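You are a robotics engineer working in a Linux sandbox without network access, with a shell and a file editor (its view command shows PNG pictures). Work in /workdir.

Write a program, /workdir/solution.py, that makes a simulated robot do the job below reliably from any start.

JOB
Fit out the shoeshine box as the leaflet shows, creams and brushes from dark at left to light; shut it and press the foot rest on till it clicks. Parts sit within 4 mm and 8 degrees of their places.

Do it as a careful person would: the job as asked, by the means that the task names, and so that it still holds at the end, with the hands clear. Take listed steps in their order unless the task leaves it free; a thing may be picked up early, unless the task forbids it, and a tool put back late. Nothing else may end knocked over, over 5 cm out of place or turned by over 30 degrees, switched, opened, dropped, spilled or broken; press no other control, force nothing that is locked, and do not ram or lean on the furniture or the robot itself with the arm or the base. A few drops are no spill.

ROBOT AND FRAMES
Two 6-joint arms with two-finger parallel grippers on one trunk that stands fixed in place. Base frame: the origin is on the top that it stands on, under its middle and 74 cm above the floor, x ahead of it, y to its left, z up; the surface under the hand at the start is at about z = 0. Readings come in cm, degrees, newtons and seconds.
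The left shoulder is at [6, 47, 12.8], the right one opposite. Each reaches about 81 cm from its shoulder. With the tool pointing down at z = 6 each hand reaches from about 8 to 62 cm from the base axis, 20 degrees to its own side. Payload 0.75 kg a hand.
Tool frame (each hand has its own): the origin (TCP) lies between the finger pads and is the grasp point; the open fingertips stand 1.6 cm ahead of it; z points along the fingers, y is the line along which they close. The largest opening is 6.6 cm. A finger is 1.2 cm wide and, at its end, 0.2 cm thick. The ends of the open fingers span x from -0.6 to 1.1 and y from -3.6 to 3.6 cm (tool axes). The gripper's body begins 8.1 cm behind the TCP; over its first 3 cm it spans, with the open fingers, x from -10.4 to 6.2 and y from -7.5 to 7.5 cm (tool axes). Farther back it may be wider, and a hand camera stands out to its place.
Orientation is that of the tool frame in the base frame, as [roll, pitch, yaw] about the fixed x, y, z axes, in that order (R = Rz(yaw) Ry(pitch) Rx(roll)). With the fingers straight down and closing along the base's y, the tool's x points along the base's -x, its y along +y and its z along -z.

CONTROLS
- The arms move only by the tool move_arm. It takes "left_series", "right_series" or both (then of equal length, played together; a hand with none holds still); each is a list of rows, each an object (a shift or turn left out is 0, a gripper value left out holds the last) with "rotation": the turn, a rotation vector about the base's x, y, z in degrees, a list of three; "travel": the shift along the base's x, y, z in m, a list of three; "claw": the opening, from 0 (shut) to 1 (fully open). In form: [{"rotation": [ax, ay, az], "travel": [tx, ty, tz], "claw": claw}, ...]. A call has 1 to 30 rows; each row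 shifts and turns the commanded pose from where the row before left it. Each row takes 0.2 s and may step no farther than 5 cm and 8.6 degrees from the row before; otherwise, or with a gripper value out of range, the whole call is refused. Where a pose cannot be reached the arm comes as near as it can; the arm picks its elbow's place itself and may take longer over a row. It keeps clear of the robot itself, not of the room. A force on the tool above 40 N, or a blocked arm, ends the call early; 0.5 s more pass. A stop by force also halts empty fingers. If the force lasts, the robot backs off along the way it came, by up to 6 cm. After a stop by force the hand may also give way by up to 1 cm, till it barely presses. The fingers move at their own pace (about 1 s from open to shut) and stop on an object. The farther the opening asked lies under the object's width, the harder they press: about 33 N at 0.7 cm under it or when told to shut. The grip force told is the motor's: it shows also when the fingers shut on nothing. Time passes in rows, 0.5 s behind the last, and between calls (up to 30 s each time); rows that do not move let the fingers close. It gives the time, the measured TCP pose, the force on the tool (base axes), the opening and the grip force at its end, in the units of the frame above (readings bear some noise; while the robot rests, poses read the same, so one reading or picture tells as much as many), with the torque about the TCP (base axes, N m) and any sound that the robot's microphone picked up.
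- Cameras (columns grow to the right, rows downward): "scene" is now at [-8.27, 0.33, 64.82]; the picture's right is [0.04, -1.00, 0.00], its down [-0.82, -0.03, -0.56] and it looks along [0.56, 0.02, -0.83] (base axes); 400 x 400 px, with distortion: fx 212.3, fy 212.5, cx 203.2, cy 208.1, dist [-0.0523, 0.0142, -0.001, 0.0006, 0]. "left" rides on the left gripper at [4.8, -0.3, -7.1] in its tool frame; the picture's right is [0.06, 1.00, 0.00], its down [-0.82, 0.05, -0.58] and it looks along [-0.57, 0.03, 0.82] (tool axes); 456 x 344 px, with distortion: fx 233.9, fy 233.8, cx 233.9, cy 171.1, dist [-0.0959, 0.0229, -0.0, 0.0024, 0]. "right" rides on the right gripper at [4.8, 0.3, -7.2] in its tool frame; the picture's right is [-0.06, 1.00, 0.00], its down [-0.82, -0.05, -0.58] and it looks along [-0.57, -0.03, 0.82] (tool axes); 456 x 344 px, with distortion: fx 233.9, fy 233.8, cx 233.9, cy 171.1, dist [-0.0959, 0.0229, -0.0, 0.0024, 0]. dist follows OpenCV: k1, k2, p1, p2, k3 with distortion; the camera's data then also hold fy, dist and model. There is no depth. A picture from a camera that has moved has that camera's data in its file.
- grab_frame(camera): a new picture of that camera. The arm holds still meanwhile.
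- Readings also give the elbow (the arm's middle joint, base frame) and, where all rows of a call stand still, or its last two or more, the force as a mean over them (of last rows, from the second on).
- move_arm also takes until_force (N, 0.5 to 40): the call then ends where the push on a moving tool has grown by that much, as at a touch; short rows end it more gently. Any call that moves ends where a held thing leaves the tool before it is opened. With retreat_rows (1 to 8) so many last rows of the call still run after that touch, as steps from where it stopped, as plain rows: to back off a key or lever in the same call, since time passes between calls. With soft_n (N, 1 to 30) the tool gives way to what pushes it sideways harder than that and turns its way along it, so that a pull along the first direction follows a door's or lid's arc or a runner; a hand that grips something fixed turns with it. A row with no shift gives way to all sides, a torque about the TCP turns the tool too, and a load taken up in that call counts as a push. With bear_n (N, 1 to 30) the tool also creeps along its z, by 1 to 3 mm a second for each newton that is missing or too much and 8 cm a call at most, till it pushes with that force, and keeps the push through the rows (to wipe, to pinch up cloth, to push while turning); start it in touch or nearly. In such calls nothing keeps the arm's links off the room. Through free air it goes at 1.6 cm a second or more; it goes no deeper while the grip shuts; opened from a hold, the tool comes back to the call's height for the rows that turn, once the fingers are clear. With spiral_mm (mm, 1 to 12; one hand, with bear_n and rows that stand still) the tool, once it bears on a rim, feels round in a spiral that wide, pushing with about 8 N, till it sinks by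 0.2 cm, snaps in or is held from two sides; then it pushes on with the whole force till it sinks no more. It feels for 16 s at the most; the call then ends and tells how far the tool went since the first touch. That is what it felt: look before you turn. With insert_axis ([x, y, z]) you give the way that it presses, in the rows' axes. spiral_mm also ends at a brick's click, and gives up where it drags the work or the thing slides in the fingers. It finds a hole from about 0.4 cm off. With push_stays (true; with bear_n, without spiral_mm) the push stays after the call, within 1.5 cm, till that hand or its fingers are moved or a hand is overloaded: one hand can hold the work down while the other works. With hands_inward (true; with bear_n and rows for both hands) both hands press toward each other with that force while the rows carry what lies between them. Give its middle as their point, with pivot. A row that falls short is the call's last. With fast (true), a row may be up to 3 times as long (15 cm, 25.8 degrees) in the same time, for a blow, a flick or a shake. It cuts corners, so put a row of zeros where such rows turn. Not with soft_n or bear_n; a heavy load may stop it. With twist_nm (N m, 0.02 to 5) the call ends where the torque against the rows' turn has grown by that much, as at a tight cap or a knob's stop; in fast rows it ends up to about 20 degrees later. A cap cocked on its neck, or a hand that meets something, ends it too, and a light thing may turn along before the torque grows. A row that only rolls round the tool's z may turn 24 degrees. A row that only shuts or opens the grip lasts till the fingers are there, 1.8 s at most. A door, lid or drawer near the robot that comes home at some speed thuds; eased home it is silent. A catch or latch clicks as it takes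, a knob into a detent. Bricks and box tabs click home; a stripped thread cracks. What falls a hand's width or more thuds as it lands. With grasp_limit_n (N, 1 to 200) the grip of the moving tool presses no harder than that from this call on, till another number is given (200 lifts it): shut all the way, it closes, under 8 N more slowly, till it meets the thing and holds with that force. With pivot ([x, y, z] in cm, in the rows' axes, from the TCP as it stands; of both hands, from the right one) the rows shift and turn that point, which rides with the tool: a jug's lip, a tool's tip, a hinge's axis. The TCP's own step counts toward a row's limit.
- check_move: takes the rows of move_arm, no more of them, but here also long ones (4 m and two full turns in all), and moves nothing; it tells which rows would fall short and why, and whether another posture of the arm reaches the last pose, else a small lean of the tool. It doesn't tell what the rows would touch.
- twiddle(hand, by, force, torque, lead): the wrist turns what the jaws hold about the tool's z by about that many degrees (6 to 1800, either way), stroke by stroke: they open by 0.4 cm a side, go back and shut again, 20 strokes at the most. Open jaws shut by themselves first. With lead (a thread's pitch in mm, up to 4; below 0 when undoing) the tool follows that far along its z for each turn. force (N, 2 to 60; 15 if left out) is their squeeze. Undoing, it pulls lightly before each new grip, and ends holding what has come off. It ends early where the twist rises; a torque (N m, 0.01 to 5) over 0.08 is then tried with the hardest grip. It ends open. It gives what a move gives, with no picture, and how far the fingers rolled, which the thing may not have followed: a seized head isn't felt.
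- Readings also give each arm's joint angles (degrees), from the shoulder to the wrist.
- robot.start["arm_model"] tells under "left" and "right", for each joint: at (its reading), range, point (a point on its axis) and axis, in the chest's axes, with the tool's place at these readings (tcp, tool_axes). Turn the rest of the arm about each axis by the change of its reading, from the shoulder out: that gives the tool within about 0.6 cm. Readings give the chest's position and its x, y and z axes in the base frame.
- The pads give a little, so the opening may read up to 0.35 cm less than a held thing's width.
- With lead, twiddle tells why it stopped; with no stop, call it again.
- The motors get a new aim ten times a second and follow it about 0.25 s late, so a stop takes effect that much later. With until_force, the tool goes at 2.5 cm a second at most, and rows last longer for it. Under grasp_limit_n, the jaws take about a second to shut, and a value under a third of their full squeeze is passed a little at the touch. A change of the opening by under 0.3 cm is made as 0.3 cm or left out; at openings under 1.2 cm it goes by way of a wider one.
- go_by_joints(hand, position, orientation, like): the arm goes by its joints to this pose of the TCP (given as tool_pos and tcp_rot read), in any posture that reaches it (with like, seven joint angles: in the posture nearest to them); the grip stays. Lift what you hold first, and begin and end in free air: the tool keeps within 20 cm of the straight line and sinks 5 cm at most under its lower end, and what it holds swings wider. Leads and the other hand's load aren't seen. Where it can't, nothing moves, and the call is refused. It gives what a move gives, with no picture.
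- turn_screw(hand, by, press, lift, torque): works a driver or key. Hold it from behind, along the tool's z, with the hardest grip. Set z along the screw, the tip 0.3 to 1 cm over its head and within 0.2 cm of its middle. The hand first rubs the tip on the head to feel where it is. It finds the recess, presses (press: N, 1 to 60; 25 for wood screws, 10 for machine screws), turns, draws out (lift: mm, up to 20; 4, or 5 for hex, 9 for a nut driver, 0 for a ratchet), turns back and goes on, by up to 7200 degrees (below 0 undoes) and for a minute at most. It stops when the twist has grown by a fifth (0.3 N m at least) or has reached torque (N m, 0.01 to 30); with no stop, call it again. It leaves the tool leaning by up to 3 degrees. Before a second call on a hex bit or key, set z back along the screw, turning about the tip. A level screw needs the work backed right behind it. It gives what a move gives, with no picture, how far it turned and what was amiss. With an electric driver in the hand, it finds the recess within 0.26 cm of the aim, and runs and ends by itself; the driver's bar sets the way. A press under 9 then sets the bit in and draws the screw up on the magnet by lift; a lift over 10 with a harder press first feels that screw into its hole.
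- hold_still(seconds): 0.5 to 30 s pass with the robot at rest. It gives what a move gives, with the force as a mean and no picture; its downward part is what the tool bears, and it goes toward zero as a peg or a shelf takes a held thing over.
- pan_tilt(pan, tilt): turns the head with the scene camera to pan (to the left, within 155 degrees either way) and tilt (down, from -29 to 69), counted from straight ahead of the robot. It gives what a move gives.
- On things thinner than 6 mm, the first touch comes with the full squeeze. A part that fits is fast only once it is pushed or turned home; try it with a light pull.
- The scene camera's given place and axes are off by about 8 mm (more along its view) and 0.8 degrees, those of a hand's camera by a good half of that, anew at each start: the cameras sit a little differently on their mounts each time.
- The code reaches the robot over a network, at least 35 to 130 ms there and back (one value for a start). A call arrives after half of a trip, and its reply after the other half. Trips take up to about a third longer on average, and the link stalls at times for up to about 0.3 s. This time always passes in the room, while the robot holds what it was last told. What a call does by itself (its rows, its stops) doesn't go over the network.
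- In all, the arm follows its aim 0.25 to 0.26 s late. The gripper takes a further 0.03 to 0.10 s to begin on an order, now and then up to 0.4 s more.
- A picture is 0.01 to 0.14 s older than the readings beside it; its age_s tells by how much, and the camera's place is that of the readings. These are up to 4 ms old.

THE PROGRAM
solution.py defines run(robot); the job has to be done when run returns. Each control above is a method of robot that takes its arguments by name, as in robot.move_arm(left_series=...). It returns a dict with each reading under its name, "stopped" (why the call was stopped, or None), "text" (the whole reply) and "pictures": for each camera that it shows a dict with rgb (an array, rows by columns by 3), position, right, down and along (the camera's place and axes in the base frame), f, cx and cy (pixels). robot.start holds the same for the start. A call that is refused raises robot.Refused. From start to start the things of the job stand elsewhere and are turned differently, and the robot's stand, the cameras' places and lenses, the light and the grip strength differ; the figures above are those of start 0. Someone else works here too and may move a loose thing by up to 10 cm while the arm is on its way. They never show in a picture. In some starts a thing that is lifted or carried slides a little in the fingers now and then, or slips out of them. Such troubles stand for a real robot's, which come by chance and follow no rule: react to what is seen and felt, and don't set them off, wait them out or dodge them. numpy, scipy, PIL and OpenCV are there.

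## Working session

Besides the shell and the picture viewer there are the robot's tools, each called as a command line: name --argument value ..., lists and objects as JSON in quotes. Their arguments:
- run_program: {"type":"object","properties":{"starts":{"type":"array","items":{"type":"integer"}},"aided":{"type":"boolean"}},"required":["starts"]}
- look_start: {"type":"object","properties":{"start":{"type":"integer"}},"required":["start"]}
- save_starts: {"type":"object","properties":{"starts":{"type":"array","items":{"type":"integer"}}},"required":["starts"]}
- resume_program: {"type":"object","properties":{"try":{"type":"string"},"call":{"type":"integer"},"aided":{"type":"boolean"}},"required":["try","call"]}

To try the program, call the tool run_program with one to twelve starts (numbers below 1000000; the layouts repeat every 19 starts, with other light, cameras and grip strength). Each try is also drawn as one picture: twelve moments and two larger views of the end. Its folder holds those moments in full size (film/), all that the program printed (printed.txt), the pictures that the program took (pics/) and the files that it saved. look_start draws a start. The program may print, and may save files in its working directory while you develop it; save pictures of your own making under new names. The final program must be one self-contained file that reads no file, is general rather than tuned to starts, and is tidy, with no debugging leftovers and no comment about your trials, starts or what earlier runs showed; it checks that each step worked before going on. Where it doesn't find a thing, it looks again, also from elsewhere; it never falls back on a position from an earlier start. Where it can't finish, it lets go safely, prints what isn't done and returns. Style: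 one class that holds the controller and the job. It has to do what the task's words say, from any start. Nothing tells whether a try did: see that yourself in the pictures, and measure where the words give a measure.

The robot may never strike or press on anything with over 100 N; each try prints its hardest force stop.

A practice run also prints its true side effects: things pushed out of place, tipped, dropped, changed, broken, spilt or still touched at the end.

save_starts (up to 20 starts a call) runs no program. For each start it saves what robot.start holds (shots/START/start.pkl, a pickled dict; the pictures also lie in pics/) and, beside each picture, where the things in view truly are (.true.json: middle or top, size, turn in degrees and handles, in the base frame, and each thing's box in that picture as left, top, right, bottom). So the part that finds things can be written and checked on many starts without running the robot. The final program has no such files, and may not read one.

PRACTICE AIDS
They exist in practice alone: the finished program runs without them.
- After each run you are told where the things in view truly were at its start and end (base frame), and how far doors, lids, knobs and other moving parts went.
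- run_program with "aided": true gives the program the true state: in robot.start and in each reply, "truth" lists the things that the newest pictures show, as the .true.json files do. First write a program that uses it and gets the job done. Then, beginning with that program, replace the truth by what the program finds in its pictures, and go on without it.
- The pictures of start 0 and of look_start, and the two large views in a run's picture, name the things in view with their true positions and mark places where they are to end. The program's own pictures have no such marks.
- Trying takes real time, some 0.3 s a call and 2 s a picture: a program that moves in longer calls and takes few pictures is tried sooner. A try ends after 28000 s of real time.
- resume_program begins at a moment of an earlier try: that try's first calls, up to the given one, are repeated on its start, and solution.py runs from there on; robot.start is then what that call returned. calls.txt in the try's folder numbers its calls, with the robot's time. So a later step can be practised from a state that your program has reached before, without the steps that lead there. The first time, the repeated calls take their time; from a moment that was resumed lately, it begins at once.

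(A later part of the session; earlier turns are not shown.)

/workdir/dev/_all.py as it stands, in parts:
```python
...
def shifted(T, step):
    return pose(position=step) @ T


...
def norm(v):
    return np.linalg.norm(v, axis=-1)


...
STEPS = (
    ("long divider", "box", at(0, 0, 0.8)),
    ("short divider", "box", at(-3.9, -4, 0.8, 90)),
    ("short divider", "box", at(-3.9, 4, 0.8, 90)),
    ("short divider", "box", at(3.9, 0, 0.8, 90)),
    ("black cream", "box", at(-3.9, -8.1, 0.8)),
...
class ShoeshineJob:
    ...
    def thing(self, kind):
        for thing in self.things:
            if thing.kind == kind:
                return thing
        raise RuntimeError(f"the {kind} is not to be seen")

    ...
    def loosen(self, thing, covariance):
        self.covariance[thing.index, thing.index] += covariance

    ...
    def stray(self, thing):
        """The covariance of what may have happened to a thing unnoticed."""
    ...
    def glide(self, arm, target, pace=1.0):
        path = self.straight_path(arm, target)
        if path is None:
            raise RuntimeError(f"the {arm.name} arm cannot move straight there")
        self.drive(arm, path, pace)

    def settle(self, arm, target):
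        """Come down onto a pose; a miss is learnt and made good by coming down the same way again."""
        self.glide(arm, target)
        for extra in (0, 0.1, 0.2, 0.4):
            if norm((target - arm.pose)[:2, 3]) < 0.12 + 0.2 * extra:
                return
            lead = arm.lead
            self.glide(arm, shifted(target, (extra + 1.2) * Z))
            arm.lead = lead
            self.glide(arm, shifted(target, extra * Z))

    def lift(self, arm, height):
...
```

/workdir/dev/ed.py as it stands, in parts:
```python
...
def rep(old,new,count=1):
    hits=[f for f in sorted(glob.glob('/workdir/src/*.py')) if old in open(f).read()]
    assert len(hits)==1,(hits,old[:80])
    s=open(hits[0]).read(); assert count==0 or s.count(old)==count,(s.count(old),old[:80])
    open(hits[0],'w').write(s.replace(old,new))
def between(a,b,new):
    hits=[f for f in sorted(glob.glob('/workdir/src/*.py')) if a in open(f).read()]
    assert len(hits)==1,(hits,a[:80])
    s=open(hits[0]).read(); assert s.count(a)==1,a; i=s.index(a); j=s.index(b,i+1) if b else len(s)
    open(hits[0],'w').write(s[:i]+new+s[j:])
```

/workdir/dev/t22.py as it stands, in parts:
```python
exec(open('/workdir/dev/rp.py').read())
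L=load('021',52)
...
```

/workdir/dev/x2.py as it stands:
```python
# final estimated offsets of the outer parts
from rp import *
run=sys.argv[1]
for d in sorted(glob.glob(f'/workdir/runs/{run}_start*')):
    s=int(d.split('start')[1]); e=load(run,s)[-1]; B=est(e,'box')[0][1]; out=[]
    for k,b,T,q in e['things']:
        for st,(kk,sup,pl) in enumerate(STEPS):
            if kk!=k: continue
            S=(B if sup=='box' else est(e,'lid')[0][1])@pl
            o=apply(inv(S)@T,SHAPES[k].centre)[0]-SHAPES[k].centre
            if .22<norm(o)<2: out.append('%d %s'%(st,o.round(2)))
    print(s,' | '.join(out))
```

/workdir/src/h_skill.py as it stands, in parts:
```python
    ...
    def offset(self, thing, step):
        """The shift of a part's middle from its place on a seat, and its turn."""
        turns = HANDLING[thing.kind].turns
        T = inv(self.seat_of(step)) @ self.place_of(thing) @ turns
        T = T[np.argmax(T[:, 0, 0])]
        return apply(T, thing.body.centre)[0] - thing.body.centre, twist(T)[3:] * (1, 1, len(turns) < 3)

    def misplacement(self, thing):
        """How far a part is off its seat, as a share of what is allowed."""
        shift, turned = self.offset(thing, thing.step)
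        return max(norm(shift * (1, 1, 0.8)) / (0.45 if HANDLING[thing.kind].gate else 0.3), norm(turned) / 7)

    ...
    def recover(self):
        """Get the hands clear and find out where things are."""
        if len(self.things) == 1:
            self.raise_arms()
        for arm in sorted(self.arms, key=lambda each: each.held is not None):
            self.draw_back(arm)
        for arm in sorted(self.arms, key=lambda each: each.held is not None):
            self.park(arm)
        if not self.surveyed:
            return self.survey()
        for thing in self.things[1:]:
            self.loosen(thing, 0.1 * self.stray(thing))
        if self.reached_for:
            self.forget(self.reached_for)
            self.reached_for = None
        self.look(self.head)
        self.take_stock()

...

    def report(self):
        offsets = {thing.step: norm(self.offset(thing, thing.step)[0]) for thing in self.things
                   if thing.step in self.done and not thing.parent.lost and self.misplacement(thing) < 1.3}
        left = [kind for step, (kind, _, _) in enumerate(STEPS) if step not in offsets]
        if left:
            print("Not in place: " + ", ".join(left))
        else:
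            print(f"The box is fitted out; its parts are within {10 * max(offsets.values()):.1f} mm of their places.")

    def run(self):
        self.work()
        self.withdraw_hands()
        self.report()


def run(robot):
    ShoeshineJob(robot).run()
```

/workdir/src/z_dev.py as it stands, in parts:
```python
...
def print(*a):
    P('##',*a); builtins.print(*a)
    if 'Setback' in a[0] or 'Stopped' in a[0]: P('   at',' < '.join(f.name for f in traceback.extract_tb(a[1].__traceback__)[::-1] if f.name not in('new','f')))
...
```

View /workdir/start0/pics/000_scene.png

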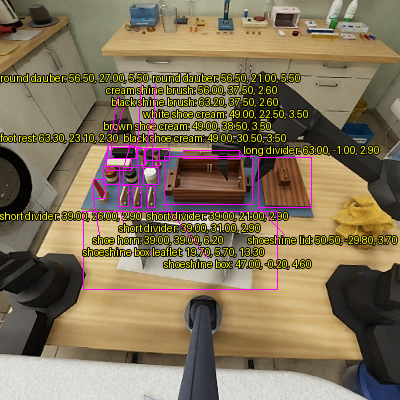

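View /workdir/pics/l1.png

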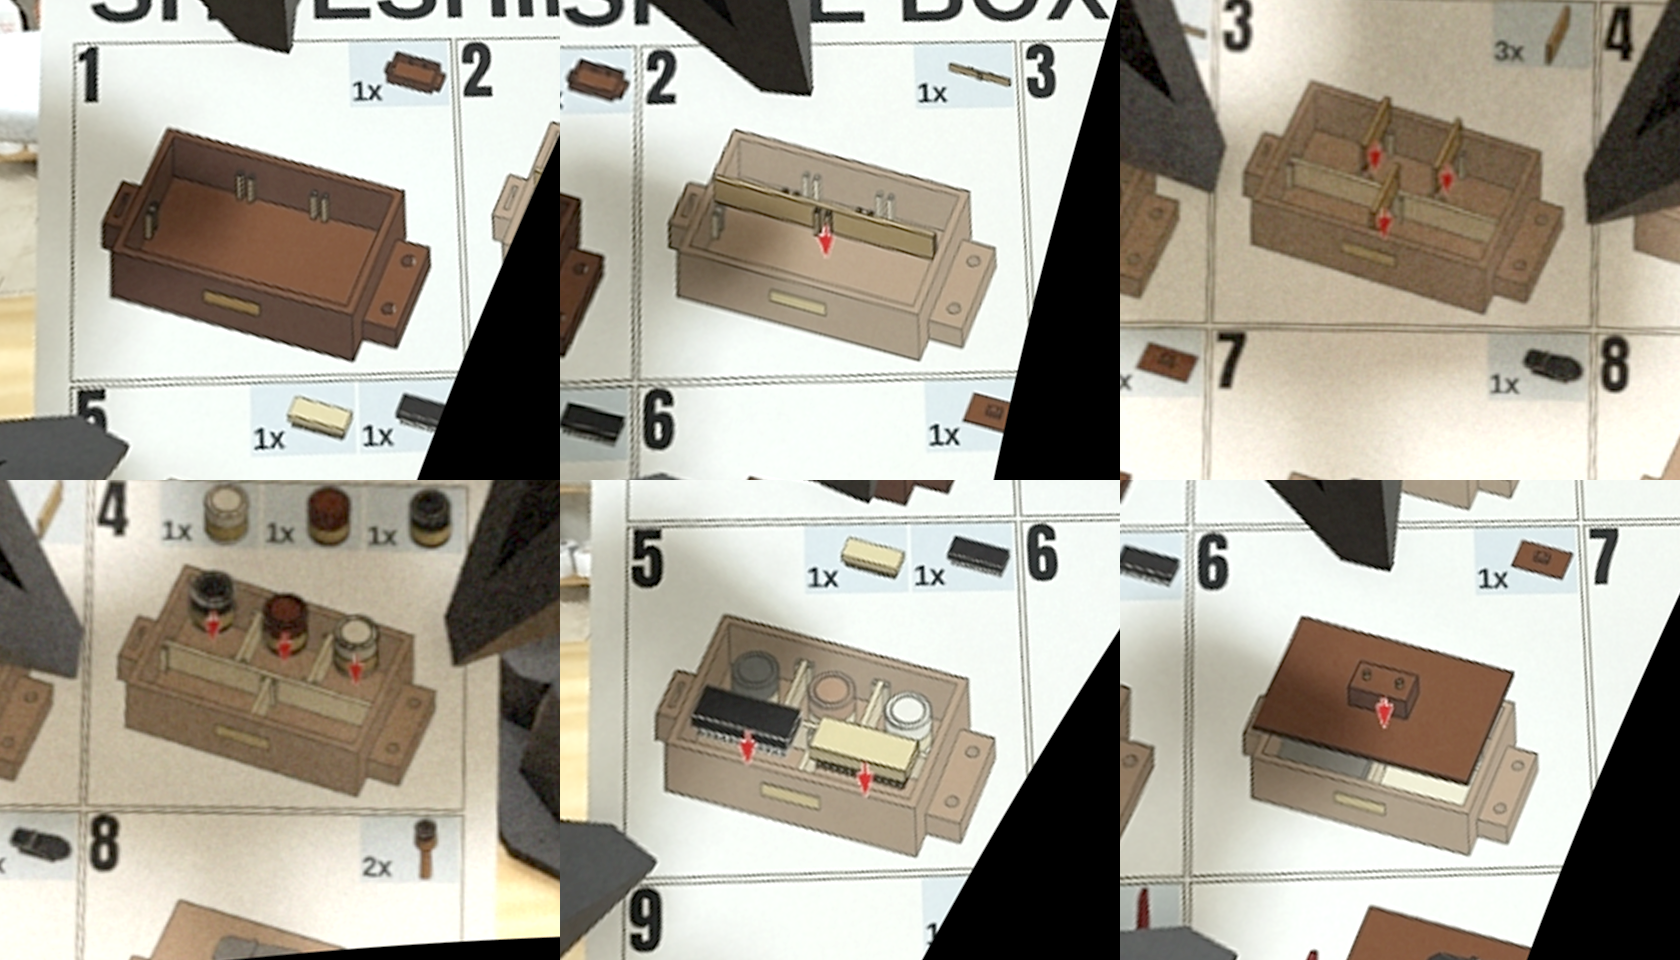

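View /workdir/pics/l2.png

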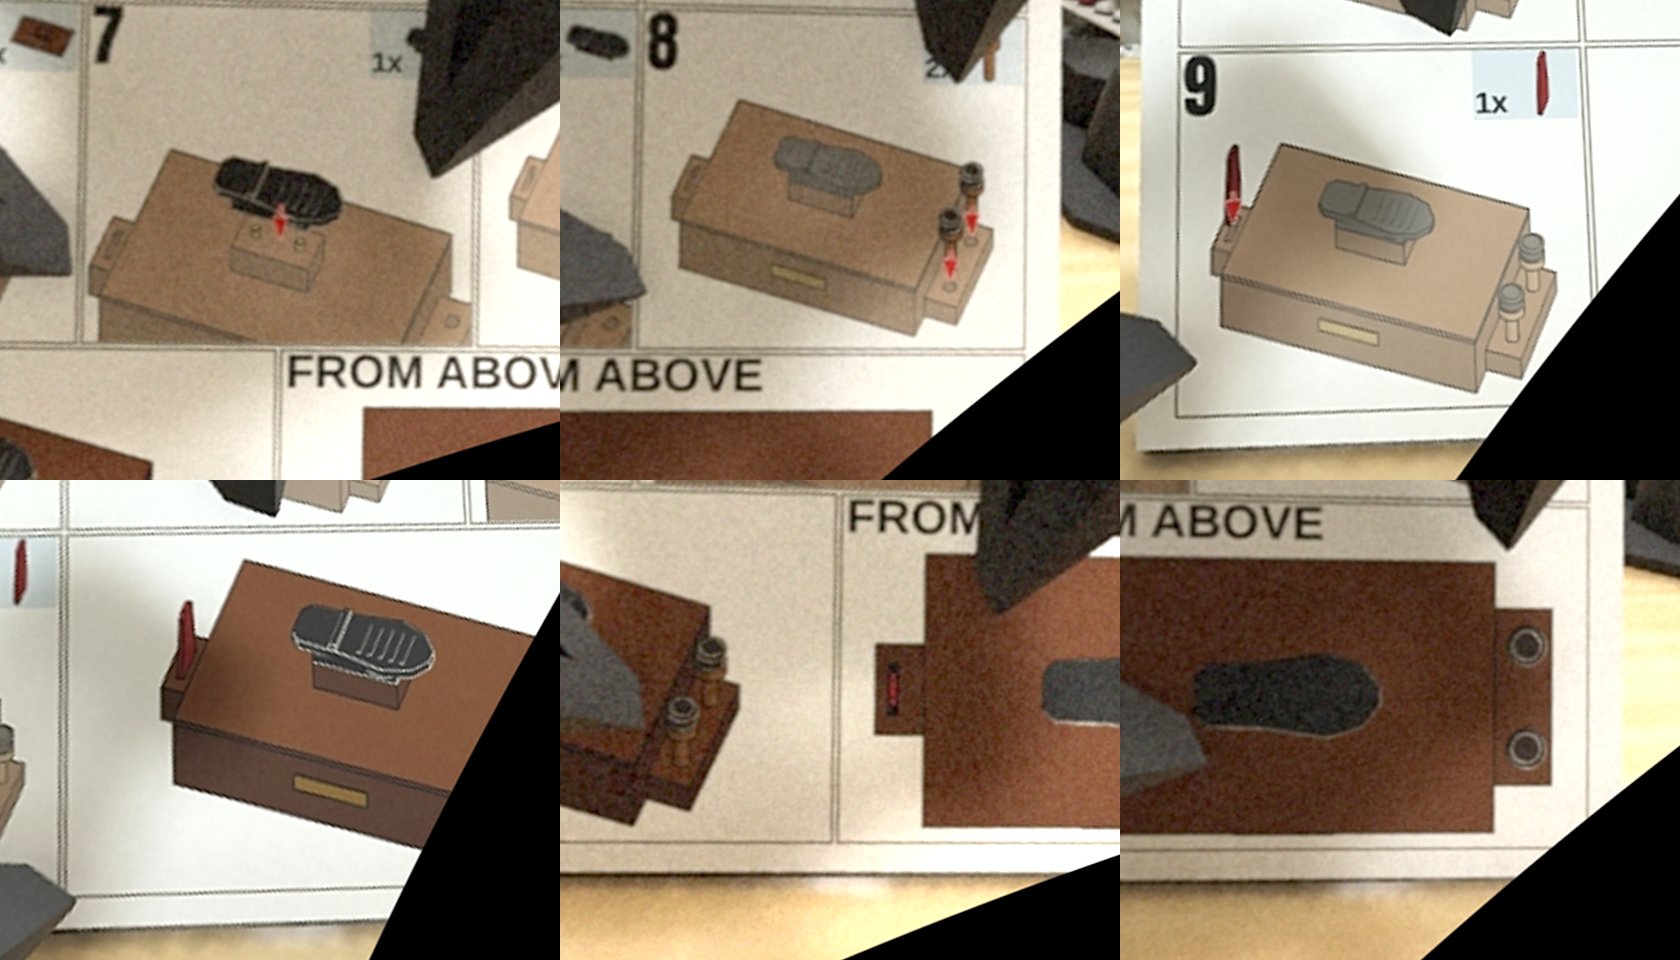

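```bash
cd /workdir && cp -r src dev/src_ctx10 && cat dev/ed.py && cat > /tmp/e1.py <<'EOF'
import sys; sys.path.insert(0,'/workdir/dev')
from ed import *
rep('''        for extra in (0, 0.1, 0.2, 0.4):
            if norm((target - arm.pose)[:2, 3]) < 0.12 + 0.2 * extra:
                return
            lead = arm.lead
            self.glide(arm, shifted(target, (extra + 1.2) * Z))
            arm.lead = lead
            self.glide(arm, shifted(target, extra * Z))
''','''        for allowed in (0.13, 0.14, 0.15, 0.17, 0.19, 0.22, 0.26, 0.3):
            if norm((target - arm.pose)[:3, 3] * (1, 1, 0.35)) < allowed:
                return
            lead = arm.lead
            self.glide(arm, shifted(target, 1.2 * Z))
            arm.lead = lead
            self.glide(arm, target)
''')
rep('''        for thing in self.things[1:]:
            self.loosen(thing, 0.1 * self.stray(thing))
''','''        for thing in self.things[1:]:
            if thing.step is None:
                self.loosen(thing, 0.1 * self.stray(thing))
''')
between('''    def report(self):''','''    def run(self):''','''    def report(self):
        offsets = {thing.step: self.offset(thing, thing.step) for thing in self.things
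                   if thing.step in self.done and not thing.parent.lost and self.misplacement(thing) < 1.3}
        for step, (kind, _, _) in enumerate(STEPS):
            if step not in offsets:
                print(f"Not done: the {kind} is not in its place.")
        if len(offsets) == len(STEPS):
            shifts, turns = norm(np.array([offsets[step] for step in range(len(STEPS))])).T
            print(f"Done. Farthest off its place: the {STEPS[shifts.argmax()][0]} by {10 * shifts.max():.1f} mm, "
                  f"the {STEPS[turns.argmax()][0]} by {turns.max():.1f} degrees.")

''')
EOF
python3 /tmp/e1.py && grep -n "def report" -A16 src/h_skill.py && python3 dev/x2.py 021 | tail -30
```

```text
import glob
def rep(old,new,count=1):
    hits=[f for f in sorted(glob.glob('/workdir/src/*.py')) if old in open(f).read()]
    assert len(hits)==1,(hits,old[:80])
    s=open(hits[0]).read(); assert count==0 or s.count(old)==count,(s.count(old),old[:80])
    open(hits[0],'w').write(s.replace(old,new))
def between(a,b,new):
    hits=[f for f in sorted(glob.glob('/workdir/src/*.py')) if a in open(f).read()]
    assert len(hits)==1,(hits,a[:80])
    s=open(hits[0]).read(); assert s.count(a)==1,a; i=s.index(a); j=s.index(b,i+1) if b else len(s)
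    open(hits[0],'w').write(s[:i]+new+s[j:])
524:    def report(self):
525-        offsets = {thing.step: self.offset(thing, thing.step) for thing in self.things
526-                   if thing.step in self.done and not thing.parent.lost and self.misplacement(thing) < 1.3}
527-        for step, (kind, _, _) in enumerate(STEPS):
528-            if step not in offsets:
529-                print(f"Not done: the {kind} is not in its place.")
530-        if len(offsets) == len(STEPS):
531-            shifts, turns = norm(np.array([offsets[step] for step in range(len(STEPS))])).T
532-            print(f"Done. Farthest off its place: the {STEPS[shifts.argmax()][0]} by {10 * shifts.max():.1f} mm, "
533-                  f"the {STEPS[turns.argmax()][0]} by {turns.max():.1f} degrees.")
534-
535-    def run(self):
536-        self.work()
537-        self.withdraw_hands()
538-        self.report()
539-
540-
48 
49 6 [ 0.22 -0.13  0.03]
50 10 [-0.09  0.17 -0.12] | 11 [-0.07 -0.14 -0.2 ] | 12 [-0.12 -0.08 -0.26] | 3 [0.26 0.02 0.33]
51 8 [ 0.3  -0.17 -0.03] | 13 [-0.04  0.25  0.03]
52 8 [0.03 0.21 0.06] | 2 [0.01 0.13 0.3 ] | 3 [-0.    0.12  0.43]
53 11 [ 0.05 -0.   -0.27] | 13 [-0.12 -0.09  0.19]
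54 7 [-0.    0.22  0.  ]
55 3 [0.15 0.06 0.37] | 12 [ 0.08  0.02 -0.51]
```

```bash
cd /workdir && cat src/b_model.py src/c_vision.py src/d_find.py
```

```text
# ------------------------------------------------------------ solid models

(BLUE, TABLE, WOOD, PALE, BLACK, BROWN, WHITE, CREAM, GREY, RED, ORANGE, BRASS,
 CARD, HOLE, ROBOT) = range(15)
UNKNOWN = -1
BOARD_TOP = 0.9


def solid(corners, colour, form="hull", step=0.4):
    """A convex body: its planes, and samples of its edges with both face normals."""
    corners = np.array(corners, float)
    hull = ConvexHull(corners)
    planes, face = np.unique(np.round(hull.equations, 5) + 0.0, axis=0, return_inverse=True)
    normals, samples = planes[face.ravel(), :3], []
    for i, (triangle, neighbours) in enumerate(zip(hull.simplices, hull.neighbors)):
        for k, j in enumerate(neighbours):
            if j > i and normals[i] @ normals[j] < 0.9999:
                a, b = corners[np.delete(triangle, k)]
                count = max(1, round(norm(b - a) / step))
                samples += [(a + (b - a) * (n + 0.5) / count, unit(b - a), normals[i], normals[j])
                            for n in range(count)]
    low, high = corners.min(0), corners.max(0)
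    return SimpleNamespace(planes=planes, samples=np.array(samples), colour=colour, form=form,
                           triangles=corners[hull.simplices], normals=normals,
                           centre=(low + high) / 2, half=(high - low) / 2,
                           radius=norm(corners - (low + high) / 2).max())


def span(a):
    return (-a, a) if np.isscalar(a) else a


def spots(xs, ys, zs):
    return [(x, y, z) for x in xs for y in ys for z in zs]


def block(x, y, z, colour, step=0.4):
    return solid(spots(span(x), span(y), span(z)), colour, "block", step)


def drum(radius, z, colour, x=0.0, y=0.0, bevels=(0.0, 0.0)):
    low, high = bevels
    rings = [(radius - low, z[0]), (radius, z[0] + low), (radius, z[1] - high), (radius - high, z[1])]
    corners = [(x + r * np.cos(a), y + r * np.sin(a), h)
               for a in np.radians(range(0, 360, 15)) for r, h in rings]
    return solid(corners, colour, "drum")


def shape(solids, painted=()):
    """A rigid body of several solids; painted ones are seen but have no bulk."""
    low = np.min([s.centre - s.half for s in solids], 0)
    high = np.max([s.centre + s.half for s in solids], 0)
    seen = [*solids, *painted]
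    return SimpleNamespace(solids=solids, seen=seen, samples=np.vstack([s.samples for s in seen]),
                           corners=np.unique(np.vstack([s.triangles for s in solids]).reshape(-1, 3), axis=0),
                           centre=(low + high) / 2, half=(high - low) / 2)


def ribs(x, y, z, along):
    """The two ribs of a groove for a divider that runs along x or y."""
    sides = (np.array([-0.85, -0.35]), np.array([0.35, 0.85]))
    if along == "x":
        return [block(x, y + side, z, PALE) for side in sides]
    return [block(x + side, y, z, PALE) for side in sides]


def box_shape():
    z, rib = (0.8, 7.4), (0.8, 4.8)
    return shape(
        [block(8.4, 12.9, (0, 0.8), WOOD), block((-8.4, -7.5), 12.9, z, WOOD),
         block((7.5, 8.4), 12.9, z, WOOD), block(7.5, (-12.9, -12), z, WOOD),
         block(7.5, (12, 12.9), z, WOOD), block(2.8, (-15.9, -12.9), (0, 4), WOOD),
         block(5.5, (12.9, 16.5), (0, 3), WOOD),
         *ribs(0, (-12, -11.3), rib, "y"), *ribs(0, (11.3, 12), rib, "y"),
         *ribs((6.8, 7.5), 0, rib, "x"), *ribs((-7.5, -6.8), 4, rib, "x"),
         *ribs((-7.5, -6.8), -4, rib, "x")],
        [block(1.6, (-15.15, -14.55), (3.9, 4.01), HOLE),
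         *(drum(0.65, (2.9, 3.01), HOLE, x, 14.9) for x in (-3.2, 3.2))])


def jar_shape(colour):
    return shape([drum(2.29, (0, 0.9), colour, bevels=(0.12, 0)), drum(2.32, (0.9, 3.0), PALE),
                  drum(2.29, (3.0, 3.7), colour), drum(2.35, (3.7, 5.2), colour, bevels=(0, 0.1))])


def brush_shape(colour, bristles):
    bulges = 0.45 * unit(np.array(spots(*[(-1, 0, 1)] * 3)))
    back = (np.array(spots((-1.55, 1.55), (-4.55, 4.55), (2.22, 2.95)))[:, None] + bulges).reshape(-1, 3)
    return shape([solid(back, colour, "block"), block(1.63, 4.7, (0, 1.77), bristles)])


def foot_shape():
    outline = ((1.2, -5.65), (1.76, -5.1), (2.55, 2.4), (1.94, 4.56), (0.63, 5.65))
    plate = [(s * x, y, z) for s in (-1, 1) for x, y in outline for z in (1.6, 2.1)]
    return shape([block(2, (-3.6, 3.35), (0, 1.6), GREY), solid(plate, GREY),
                  block(1.9, (-2.25, -1.75), (2.1, 2.7), GREY)])


def horn_shape():
    outline = ((1.5, 0), (1.5, 2.9), (0.89, 9.9), (0.38, 10.5))
    return shape([solid([(s * x, y, z) for s in (-1, 1) for y in (-0.2, 0.2)
                         for x, z in outline], RED)])


def leaflet_shape():
    sheet = apply(pose(turn(1, -28), (8.7, 0, 0.2)),
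                  np.array([(x, y, z) for x in span(0.2) for y in span(21) for z in (0, 29.7)]))
    struts = [[(x, y + d, z) for x, z in ((8.5, 0.3), (-7.5, 0.3), (-1.8, 19.5)) for d in (-0.15, 0.15)]
              for y in (-12.5, 12.5)]
    return shape([solid(sheet, CARD, "slab", step=1), block(9.65, 21, (0, 0.3), CARD, step=1),
                  *(solid(strut, CARD, step=1) for strut in struts)])


def divider_stand(at_y):
    return shape([block(x, (y - 0.5, y + 0.5), (0, 1.1), PALE)
                  for x in ((-1.02, -0.35), (0.35, 1.02)) for y in (-at_y, at_y)])


SHAPES = {
    "table": shape([block((-12, 69), 72, (-3, 0), TABLE, step=50)]),
    "board": shape([block(16.5, 43, (0, BOARD_TOP), BLUE, step=1)]),
    "leaflet": leaflet_shape(),
    "box": box_shape(),
    "lid": shape([block(8.4, 12.9, (0.55, 1.25), WOOD), block(7.4, 11.9, (0, 0.55), WOOD),
                  block(2, 3.45, (1.25, 4.45), WOOD),
                  *(drum(0.37, (4.45, 5.5), BRASS, 0, y, (0, 0.1)) for y in (-2, 2))]),
    "long divider": shape([block(0.3, 11.9, (0, 4), PALE), *ribs((0.3, 1), 0, (0, 3.9), "x"),
                           *ribs((-1, -0.3), 4, (0, 3.9), "x"),
                           *ribs((-1, -0.3), -4, (0, 3.9), "x")]),
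    "short divider": shape([block(0.3, 3.5, (0, 4), PALE)]),
    "black cream": jar_shape(BLACK),
    "brown cream": jar_shape(BROWN),
    "white cream": jar_shape(WHITE),
    "black brush": brush_shape(BLACK, BLACK),
    "cream brush": brush_shape(CREAM, PALE),
    "foot rest": foot_shape(),
    "dauber": shape([drum(0.6, (0, 6.2), ORANGE), drum(1.24, (6.23, 7.52), ORANGE),
                     drum(1.19, (7.52, 9.1), GREY, bevels=(0, 0.22))]),
    "shoe horn": horn_shape(),
}
STANDS = {
    "long divider": divider_stand(9.5),
    "short divider": divider_stand(2.5),
    "dauber": shape([drum(1.3, (0, 2), PALE)]),
    "shoe horn": shape([block(2.3, 1, (0, 2.1), PALE)]),
}
# Room that is left alone: over the board while things on it are unknown, and the table beside it.
OVER_BOARD = shape([block(16.5, 43, (0, 11.5), UNKNOWN, step=50)])
BESIDE_BOARD = shape([block(25, y, (0, 7), UNKNOWN, step=50) for y in ((-80, -49), (49, 80))])

# Sections of a finger: z, the range in x, and the range in y from its tip's pad outward.
FINGER = np.array([(1.6, -0.11, 0.89, 0.0, 0.15), (-4.4, -2.3, 2.1, 0.62, 2.75),
                   (-8.1, -2.3, 2.1, 0.3, 2.2)])
PINCH = np.array([0.35, 0, 1.1])  # the middle of the fingers' hold, in the tool frame
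TIP = np.array([0.39, 0, 1.6])
WIDEST = 6.61
PALM = (((-2, 2), (-7.5, 7.5), (-10.3, -8.1)), ((-10.4, -2), (-2.4, 2.4), (-13, -8.3)),
        ((2, 6.2), (-1.6, 1.6), (-11, -8.3)), ((-3, 3), (-3, 3), (-22, -10.3)))
UPPER_ARM = (((-2.3, 2.3), (-3, 3), (5, 32.3)), ((1, 8.2), (-5, 5), (27.7, 32.3)))
FOREARM = (((0, 30), (-2.7, 2.7), (-2.5, 2.5)), ((-1.5, 7), (-5.2, 5.2), (-1.6, 1.6)))


@lru_cache(maxsize=256)
def fingers_shape(width, grown=0.0, sections=3):
    """The fingers at an opening, in the tool frame."""
    sections = FINGER[:sections] + grown * np.array([1, -1, 1, -1, 1])
    fingers = [solid([(x, side * (width / 2 + y), z) for z, *s in sections for x in s[:2] for y in s[2:]],
                     ROBOT, step=0.25) for side in (-1, 1)]
    knuckles = [block((0, 2.75), side * (width / 2 + np.array([1, 4.5])), (-7, -4.05), ROBOT) for side in (-1, 1)]
    return shape(fingers, knuckles if grown else ())


@lru_cache(maxsize=16)
def link_shape(blocks, grown=0.0):
    return shape([block(*(np.add(side, (-grown, grown)) for side in sides), ROBOT, step=50)
                  for sides in blocks])


def filling(blocks):
    """Balls (x, y, z, radius) that fill some blocks, with small ones along their edges."""
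    balls = []
    for sides in blocks:
        low, high = np.array(sides, float).T
        radius = (high - low).min() / 2
        axes = [np.linspace(a + radius, b - radius, max(2, int((b - a) / radius / 1.3 + 0.3)))
                if b - a > 2.6 * radius else [(a + b) / 2] for a, b in zip(low, high)]
        balls += [(*centre, 1.1 * radius) for centre in spots(*axes)]
        core = block(*np.add(sides, (0.6, -0.6)), ROBOT, step=3)
        balls += [(*centre, 0.8) for centre in core.samples[:, 0]]
    return np.array(balls)


def finger_filling():
    """Balls along the finger on the +y side, its pad at y = 0."""
    balls = []
    for z in (1.5, 1.1, 0.6, 0.1, -0.5, -1.1, -1.8, -2.6, -3.5, -4.4, -5.6, -7):
        x0, x1, y0, y1 = (np.interp(-z, -FINGER[:, 0], column) for column in FINGER[:, 1:].T)
        radius = (y1 - y0) / 2
        balls += [(x, y0 + radius, z, radius) for x in np.linspace(x0 + radius, x1 - radius, 3)]
        balls += [(x, y1 - 0.08, z, 0.08) for x in (x0 + 0.08, x1 - 0.08)]
    return np.array(balls)


FINGER_BALLS, PALM_BALLS = finger_filling(), filling(PALM)
UPPER_BALLS, FORE_BALLS = filling(UPPER_ARM), filling(FOREARM)


def finger_balls(width):
    """The balls of both fingers, one set for each opening given."""
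    finger = FINGER_BALLS + np.asarray(width)[..., None, None] * (0, 0.5, 0, 0)
    return np.concatenate([finger, finger * (1, -1, 1, 1)], -2)


def distance(body, points):
    """Signed distance of points from a solid; for a hull, a lower bound of it."""
    if body.form in ("hull", "slab"):
        d = points @ body.planes[:, :3].T + body.planes[:, 3]
    else:
        d = np.abs(points - body.centre) - body.half
    if body.form == "hull":
        return d.max(-1)
    if body.form == "drum":
        d = np.c_[norm(points[:, :2] - body.centre[:2]) - body.half[0], d[:, 2]]
    return norm(np.maximum(d, 0)) + np.minimum(d.max(-1), 0)


def clearance(obstacles, poses, balls, limit):
    """For each pose, the room (up to limit) between its balls and a list of (shape, pose)."""
    centres = apply(poses, balls[..., :3])
    points = centres.reshape(-1, 3)
    radii = np.broadcast_to(balls[..., 3], centres.shape[:-1]).ravel()
    room = np.full(len(points), float(limit))
    columns, reach = np.ascontiguousarray(points.T), radii + limit
    for body, T in obstacles:
        centre, half = apply(T, body.centre)[0], np.abs(T[:3, :3]) @ body.half
        near = np.nonzero(np.abs(columns[2] - centre[2]) < half[2] + reach)[0]
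        for k in (1, 0):
            near = near[np.abs(columns[k, near] - centre[k]) < half[k] + reach[near]]
        local, size, far = (points[near] - T[:3, 3]) @ T[:3, :3], radii[near], reach[near]
        for part in body.solids if len(near) else ():
            k = part.half.argmin()
            close = np.nonzero(np.abs(local[:, k] - part.centre[k]) < part.half[k] + far)[0]
            gap = distance(part, local[close]) - size[close]
            room[near[close]] = np.minimum(room[near[close]], gap)
    return room.reshape(centres.shape[:-1]).min(-1)


# ------------------------------------------------------------------ vision

# Log colours are handled as brightness and two opponent hues.
OPPONENT = np.array([(1 / 3, 1 / 3, 1 / 3), (0.9, 0, -0.9), (-0.6, 1.2, -0.6)], np.float32).T
DARK_OFFSET = 14
NEAR = 19  # pixels to a cm from which on a thing counts as near
GLOSS = 1.0  # how much brighter a black face may look where it mirrors a light
# For each colour: the mean of these three, their spread, and how the first hue changes
# with the brightness. The last row is for UNKNOWN.
COLOURS = np.array([
    (4.71, -0.26, 0.02, 0.25, 0.06, 0.025, -0.02),
    (5.13, 0.38, 0.11, 0.31, 0.11, 0.04, -0.35),
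    (4.34, 0.66, -0.02, 0.47, 0.16, 0.04, -0.28),
    (4.70, 0.50, 0.12, 0.52, 0.10, 0.035, -0.28),
    (4.00, 0.09, 0.01, 0.52, 0.09, 0.03, -0.03),
    (4.70, 0.66, -0.05, 0.39, 0.14, 0.07, -0.55),
    (5.40, 0.02, 0.02, 0.22, 0.06, 0.025, -0.22),
    (5.33, 0.12, 0.05, 0.20, 0.06, 0.025, -0.43),
    (3.80, 0.06, 0.01, 0.46, 0.08, 0.025, -0.05),
    (4.19, 1.20, -0.60, 0.30, 0.20, 0.12, -0.15),
    (4.60, 0.79, 0.13, 0.35, 0.10, 0.04, -0.20),
    (4.10, 1.20, 0.40, 0.50, 0.30, 0.22, -0.04),
    (5.04, 0.10, 0.03, 0.40, 0.08, 0.03, -0.15),
    (3.50, 0.80, -0.02, 0.55, 0.20, 0.06, -0.10),
    (3.67, 0.11, 0.03, 0.60, 0.10, 0.03, -0.02),
    (4.70, 0.25, 0.04, 0.70, 0.40, 0.12, 0.00)], np.float32)


def camera(picture):
    rgb = picture["rgb"].astype(np.float32) + DARK_OFFSET
    grey = rgb.mean(2)
    smooth = (cv2.GaussianBlur(grey, (0, 0), 0.5)[..., None]
              + cv2.GaussianBlur(rgb - grey[..., None], (0, 0), 0.9))
    axes = Rotation.from_matrix(np.c_[picture["right"], picture["down"], picture["along"]])
    return SimpleNamespace(
        image=np.maximum(smooth, 5), size=np.array(grey.shape[::-1]), tint=np.zeros(3),
        focal=np.array([picture["f"], picture.get("fy", picture["f"])]),
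        middle=np.array([picture["cx"], picture["cy"]]),
        lens=np.array(picture.get("dist", np.zeros(5)), float),
        given=pose(axes.as_matrix(), picture["position"]))


def halved(cam):
    """The picture at half its resolution, for things so near that the models are too coarse."""
    image = cv2.resize(cam.image, None, fx=0.5, fy=0.5, interpolation=cv2.INTER_AREA)
    return SimpleNamespace(image=image, size=cam.size // 2, focal=cam.focal / 2, middle=cam.middle / 2 - 0.25,
                           lens=cam.lens)


def distort(cam, m):
    k1, k2, p1, p2, k3 = cam.lens
    x, y = m[..., 0], m[..., 1]
    r2 = np.minimum(x * x + y * y, 4)
    radial = 1 + r2 * (k1 + r2 * (k2 + r2 * k3))
    return np.stack([x * radial + 2 * p1 * x * y + p2 * (r2 + 2 * x * x),
                     y * radial + 2 * p2 * x * y + p1 * (r2 + 2 * y * y)], -1)


def project(cam, points):
    return distort(cam, points[..., :2] / np.maximum(points[..., 2:], 0.5)) * cam.focal + cam.middle


def rays(cam, pixels):
    m = wanted = (pixels - cam.middle) / cam.focal
    for _ in range(5):
        m = m + wanted - distort(cam, m)
    return unit(np.c_[m, np.ones(len(m))])


def in_picture(cam, points, margin=3):
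    pixels = project(cam, points)
    return (points[..., 2] > 2) & ((pixels > margin) & (pixels < cam.size - 1 - margin)).all(-1)


def cast(items, directions):
    """Distance, colour and normal where rays first meet a list of (shape, pose)."""
    depth = np.full(len(directions), 1e3)
    colour, normal = np.full(len(directions), UNKNOWN), np.zeros((len(directions), 3))
    for body, T in items:
        eye, R = inv(T)[:3, 3], T[:3, :3]
< truncated lines 330-435 >
....max(1)
    return u + step, information, found


def learnt(covariance, H, root, u, information):
    """The change of a state and its new covariance after a fit of the motion root @ u, whose slopes are H."""
    gain = covariance @ H.T @ np.linalg.inv(root).T
    return gain @ u, covariance - gain @ (np.eye(6) - np.linalg.inv(np.eye(6) + information)) @ gain.T


def align(cam, body, T, covariance, others):
    """Fit a body, expected at pose T in the camera's frame, to the picture's edges.

    The result's small motion is root @ u, where u has a unit Gaussian prior."""
    values, vectors = np.linalg.eigh(covariance)
    root, u = vectors * np.sqrt(np.maximum(values, 1e-10)), np.zeros(6)
    edges = trace(cam, body, T, others)
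    if len(edges.pixel) < 12:
        return None
    if np.median(edges.length) > NEAR and body.seen[0].colour != ROBOT:
        return align(halved(cam), body, T, covariance, others)
    J = edges.jacobian @ root
    doubt = np.percentile(norm(J), 80)
    if doubt > 1.5:
        u = search(J, *contrasts(cam, edges, int(min(3 * doubt + 4, 40))))
    for reach, widths in ((6, (2.2, 2.2, 1.6, 1.6, 1.2)), (4, (1.5, 1.2, 1, 0.8, 0.8, 0.8)))[int(doubt < 0.7):]:
        if u.any():
            edges = trace(cam, body, T @ motion(root @ u), others)
        if len(edges.pixel) < 12:
            return None
        offsets, contrast, weight = contrasts(cam, edges, reach)
        u, information, found = refine(edges.jacobian @ root, offsets, contrast, weight, u, widths)
    return SimpleNamespace(root=root, u=u, information=information, pose=T @ motion(root @ u),
                           quality=found @ weight / weight.sum(), amount=weight.sum())


# ---------------------------------------------------------- finding things

# The rounds of a search: the stride as a share of the body's size, the samples on it, the poses kept.
ROUNDS = ((0.16, 60, 40), (0.09, 100, 24), (0.05, 150, 12), (0.025, 250, 6), (0, 400, 1))


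def grid(low, high, step):
    return np.stack(np.meshgrid(*(np.arange(a, b, step) for a, b in zip(low, high))), -1).reshape(-1, 2)


def misfit(cam, pixels, colour):
    """How the colours at some pixels differ from the expected ones, and the usual spread of that."""
    column, row = np.round(pixels).astype(int).T
    error = np.log(cam.image[row, column]) @ OPPONENT - COLOURS[colour, :3]
    error[:, 1] -= COLOURS[colour, 6] * error[:, 0]
    return error - cam.tint, COLOURS[colour, 3:6]


def likelihood(cam, pixels, colour):
    """Log density of the colours at some pixels, with a floor for whatever is not modelled."""
    error, usual = misfit(cam, pixels, colour)
    return np.log(np.exp(-0.5 * ((error / usual) ** 2).sum(-1)) / usual.prod(-1) + 12)


def seen_from(view, items):
    return [(body, T) for (body, _), T in zip(items, inv(view) @ np.array([T for _, T in items]))]


def balance(cam, items):
    """Estimate the picture's exposure and colour cast from the things that are known."""
    pixels = grid((4, 4), cam.size - 4, 8)
    colour = cast(items, rays(cam, pixels))[1]
    known = (colour != UNKNOWN) & (colour != ROBOT)
    for slack in (3, 2, 1.5, 1):
        error, usual = misfit(cam, pixels[known], colour[known])
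        weight = np.exp(-0.5 * ((error / usual / slack) ** 2).sum(1))[:, None] / usual ** 2
        prior = 30 / np.array([0.25, 0.07, 0.02]) ** 2
        cam.tint = cam.tint + ((weight * error).sum(0) - prior * cam.tint) / (weight.sum(0) + prior)


def evidence(cam, body, T, others):
    """Compare the picture with and without a body.

    Gives the mean gain in log likelihood, the number of pixels, and the share of it that shows."""
    points = apply(T, body.corners)
    pixels = np.clip(project(cam, points), 0, cam.size - 1)
    low, high = pixels.min(0), pixels.max(0)
    step = max(1, round(np.sqrt(np.prod(high - low) / 1200)))
    pixels = grid(np.ceil(low), high, step)
    directions = rays(cam, pixels)
    depth, colour, _ = cast([(body, T)], directions)
    pixels, directions, depth, colour = (v[colour != UNKNOWN] for v in (pixels, directions, depth, colour))
    behind, other, _ = cast(others, directions)
    shows = depth < behind + 0.05
    gain = likelihood(cam, pixels[shows], colour[shows]) - likelihood(cam, pixels[shows], other[shows])
    inside = in_picture(cam, apply(T, body.samples[::3, 0]), 0).mean()
    return SimpleNamespace(gain=gain.sum() / (len(gain) + 1), pixels=len(gain) * step ** 2,
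                           share=inside * len(gain) / (len(shows) + 1))


def sight(cam, view, others):
    """A picture taken from a pose, with what is known to be in it, in the camera's frame.

    For every second pixel it tells how much better each colour explains it than the known things do."""
    balance(cam, others)
    pixels = grid((0, 0), cam.size, 2)
    directions = rays(cam, pixels)
    depth, colour, _ = cast(others, directions)
    gains = np.array([likelihood(cam, pixels, each) for each in range(ROBOT)]) - likelihood(cam, pixels, colour)
    return SimpleNamespace(cam=cam, view=view, others=others, directions=directions, depth=depth,
                           gains=gains * (colour != ROBOT))


def skin(body, random, count=500):
    """Evenly spread points on a body's surface, with their normals and colours."""
    triangles, normals = (np.vstack([getattr(s, key) for s in body.solids]) for key in ("triangles", "normals"))
    colours = np.concatenate([[s.colour] * len(s.normals) for s in body.solids])
    areas = norm(np.cross(triangles[:, 1] - triangles[:, 0], triangles[:, 2] - triangles[:, 0]))
    k = random.choice(len(areas), count, p=areas / areas.sum())
    points = np.einsum("nk,nkj->nj", random.dirichlet((1, 1, 1), count), triangles[k])
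    bare = np.min([distance(s, points + 0.05 * normals[k]) for s in body.solids], 0) > 0
    return SimpleNamespace(points=points[bare], normals=normals[k][bare], colours=colours[k][bare])


def colour_scores(seen, surface, poses, count):
    """How much of a picture a body would explain at each of many poses."""
    poses = inv(seen.view) @ poses
    points = apply(poses, surface.points[:count])
    ranges = norm(points)
    facing = -(surface.normals[:count] @ np.swapaxes(poses[:, :3, :3], 1, 2) * points).sum(-1) / ranges
    cells = np.round(project(seen.cam, points) / 2).astype(int)
    size = (seen.cam.size + 1) // 2
    inside = ((cells >= 0) & (cells < size)).all(-1) & (points[..., 2] > 2)
    cells = (cells[..., 1] * size[0] + cells[..., 0]) * inside
    shows = inside & (ranges < seen.depth[cells] + 0.8) & (facing > 0)
    return (seen.gains[surface.colours[:count], cells] * shows * facing / ranges ** 2).mean(1)


def guesses(seen, surface, attitudes_of, ground, random):
    """Random poses that put a body where the picture has its colours; it lies on z = 0, as if on the ground."""
    eye, directions = seen.view[:3, 3], seen.directions @ seen.view[:3, :3].T
    floors = ground(eye + seen.depth[:, None] * directions, 6)
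    weights = np.maximum(seen.gains - 1, 0)[surface.colours[:30]].mean(0) * np.isfinite(floors) + 1e-12
    seeds = random.choice(len(weights), 5000, p=weights / weights.sum())
    poses = pose(turn(2, random.uniform(0, 360, len(seeds)))) @ random.choice(attitudes_of, len(seeds))
    anchors = apply(poses, random.choice(surface.points, (len(seeds), 1)))[:, 0]
    reach = (anchors[:, 2] + np.maximum(floors[seeds], 0) - eye[2]) / np.minimum(directions[seeds, 2], -0.05)
    return shifted(poses, (eye + reach[:, None] * directions[seeds] - anchors) * (1, 1, 0))


def candidates(sights, body, rests, ground, count, free=False):
    """The likeliest poses of a body in some attitudes on the ground; if free, it may lean in any way."""
    random, size = np.random.default_rng(0), norm(body.half)
    surface = skin(body, random)
    poses = np.vstack([guesses(seen, surface, rests, ground, random) for seen in sights])
    for stride, samples, kept in np.repeat(ROUNDS, [1 + 2 * free] * 4 + [1], 0):
        centres = apply(poses, body.centre[None])[:, 0]
        floors = ground(centres, 0)
        laid = shifted(poses, np.maximum(floors, 0)[:, None] * Z)
        costs = -sum(colour_scores(seen, surface, laid, int(samples)) for seen in sights)
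        marks = np.c_[centres, 0.3 * np.abs(poses[:, :3, :3] @ body.half)]
        best = spaced(marks, np.where(np.isfinite(floors) & (costs < 0), costs, np.inf), max(kept, count), 0.3 * size)
        if not stride or not len(best):
            return laid[best[:count]]
        steps = random.normal(size=(30, len(best), 6)) * stride * (np.arange(30) > 0)[:, None, None]
        poses = displaced(body, poses[best], steps * (size, size, size * free, 80 * free, 80 * free, 80))


@lru_cache(maxsize=None)
def rests_of(kind):
    """The poses in which a part can lie on the plane z = 0; half of them are upright."""
    body = SHAPES[kind]
    planes = np.unique(np.round(ConvexHull(body.corners).equations, 3) + 0.0, axis=0)
    gaps = planes[:, :3] @ body.centre + planes[:, 3]
    feet = body.centre - gaps[:, None] * planes[:, :3]
    outside = (feet @ planes[:, :3].T + planes[:, 3] + 0.01 > 0).sum(1) > 1
    rests = [pose(Rotation.align_vectors(-Z, plane[:3])[0].as_matrix(), -plane[3] * Z) for plane in planes[~outside]]
    return np.array(rests + [at()] * len(rests))


def displaced(body, T, steps):
    """The poses of a body after shifts and turns about its middle, given in the base's axes."""
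    centre = apply(T, body.centre[None])[..., 0, :]
    turns = Rotation.from_rotvec(steps[..., 3:].reshape(-1, 3), degrees=True).as_matrix()
    turned = pose(turns.reshape(*steps.shape[:-1], 3, 3)) @ shifted(T, -centre)
    return shifted(turned, centre + steps[..., :3]).reshape(-1, 4, 4)


def turned_round(body, T):
    return displaced(body, T, np.array([0, 0, 0, 0, 0, 180]))[0]


def apart(body, first, second):
    """How far two poses of a body differ, leaving aside turns in which it looks the same."""
    return norm(apply(first, body.corners)[:, None] - apply(second, body.corners)).min(1).max()


def polish(seen, body, T):
    """Slide a body to where its outline covers most of what is unexplained."""
    W, size = inv(seen.view), norm(body.half)
    cells = rays_near(seen.directions, apply(W @ T, body.centre)[0], 1.3 * size)
    cells = np.random.default_rng(0).permutation(cells)[:5000]

    def covered(place):
        depth, colour, _ = cast([(body, W @ place)], seen.directions[cells])
        return seen.gains[colour, cells] @ ((colour != UNKNOWN) & (depth < seen.depth[cells] + 0.5))

    best, stride, ways = covered(T), 0.1, np.diag([size, size, 0, 0, 0, 60])[[0, 1, 5]]
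    for _ in range(20):
        trials = displaced(body, T, np.r_[ways, -ways] * stride)
        scores = [covered(trial) for trial in trials]
        if max(scores) > best:
            best, T = max(scores), trials[np.argmax(scores)]
        elif stride < 0.03:
            break
        else:
            stride /= 2
    return T


def spaced(marks, costs, count, gap):
    """The indices of some cheap choices whose marks lie apart."""
    costs, chosen = costs.copy(), []
    while len(chosen) < count and np.isfinite(costs.min()):
        chosen.append(costs.argmin())
        costs[norm(marks - marks[chosen[-1]]) < gap] = np.inf
    return np.array(chosen, int)


def lying(body, T, doubt):
    """The covariance of a body's pose from its doubt along and about the base's axes."""
    return spread(doubt, inv(T) @ at(*apply(T, body.centre)[0]))


def judge(seen, body, rest, doubt=None):
    """Fit a body near a pose in the base frame, and rate the fit by its edges and its colours."""
    slack = 0.3 + 0.03 * norm(body.half)
    covariance = lying(body, rest, doubt or (slack, slack, 0.3, 1.2, 1.2, 4))
    fit = align(seen.cam, body, inv(seen.view) @ rest, covariance, seen.others)
    if fit:
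        fit.rest, fit.place, fit.seen = rest, seen.view @ fit.pose, evidence(seen.cam, body, fit.pose, seen.others)
        fit.score = fit.quality ** 2 * np.clip(fit.seen.gain + 0.5, 0, 4) * np.sqrt(fit.seen.pixels)
    return fit


def find(seen, body, rests, ground):
    """The best fit of a body that rests somewhere in a picture, tried both ways round."""
    fits, size = [], norm(body.half)
    for rank, T in enumerate(candidates([seen], body, rests, ground, 3)):
        for rest in (T, turned_round(body, T)):
            fits.append(judge(seen, body, polish(seen, body, rest) if size > 20 or not rank else rest))
    return max(filter(None, fits), key=lambda fit: fit.score, default=None)


def judge_together(sights, body, T, ground, free):
    """Fit a body near a pose to several pictures, and rate it by all of them and by how well it lies."""
    doubt = np.array((0.4, 0.4, 0.4, 5, 5, 5) if free else (0.4, 0.4, 0.02, 0.2, 0.2, 5))
    blur = (0.08, 0.08, 0.08, 0.5, 0.5, 0.5)
    for share in (1, 0.5):
        covariance = lying(body, T, share * doubt)
        for seen in sights:
            fit = align(seen.cam, body, inv(seen.view) @ T, covariance + lying(body, T, blur), seen.others)
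            if fit and fit.quality > 0.25:
                step, covariance = learnt(covariance, np.eye(6), fit.root, fit.u, fit.information)
                T = T @ motion(step)
    fits = [fit for seen in sights if (fit := judge(seen, body, T, blur)) and fit.seen.pixels > 40]
    good = [fit.score for fit in fits if fit.quality > 0.38 and fit.seen.gain > 0.3 and fit.seen.share > 0.3]
    corners = apply(T, body.corners)
    sunk = (ground(corners, 0) - corners[:, 2]).max() > 0.3
    prior = 0.5 if sunk else 0.85 if free else 1.1 if T[2, 2] > 0.99 else 1
    return SimpleNamespace(rest=T, place=T, score=prior * sum(fit.score for fit in fits), views=len(fits),
                           promising=sum(good) > 15, sure=len(good) > 1 and sum(good) > 30)


def find_together(sights, body, rests, ground):
    """The best fit to several pictures of a body that may have fallen in any way."""
    leans = Rotation.random(300, random_state=0).as_matrix()
    leans = pose(leans, np.outer(np.linspace(0, 3, 300) - (leans[:, 2] @ body.corners.T).min(1), Z))
    flips = at(*body.centre) @ pose([np.eye(3), *(turn(axis, 180) for axis in range(3))]) @ at(*-body.centre)
    fits = []
    for free, starts in ((False, rests), (True, leans))[:1 + (len(rests) > 1)]:
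        for T in candidates(sights, body, starts, ground, 4, free):
            twins = [T, turned_round(body, T), *(T @ flips[1:] if len(rests) > 1 else ())]
            fits += [judge_together(sights, body, twin, ground, free) for k, twin in enumerate(twins)
                     if all(apart(body, twin, other) > 0.3 for other in twins[:k])]
    return max(fits, key=lambda fit: fit.score, default=None)


def convincing(fit, kind, strictness=1.0):
    least = 0.33 if kind == "leaflet" else 0.3 + 0.1 * strictness
    return (bool(fit) and fit.quality > least and fit.seen.gain > 0.3 and fit.seen.share > 0.55
            and fit.score > 20 * strictness)
```

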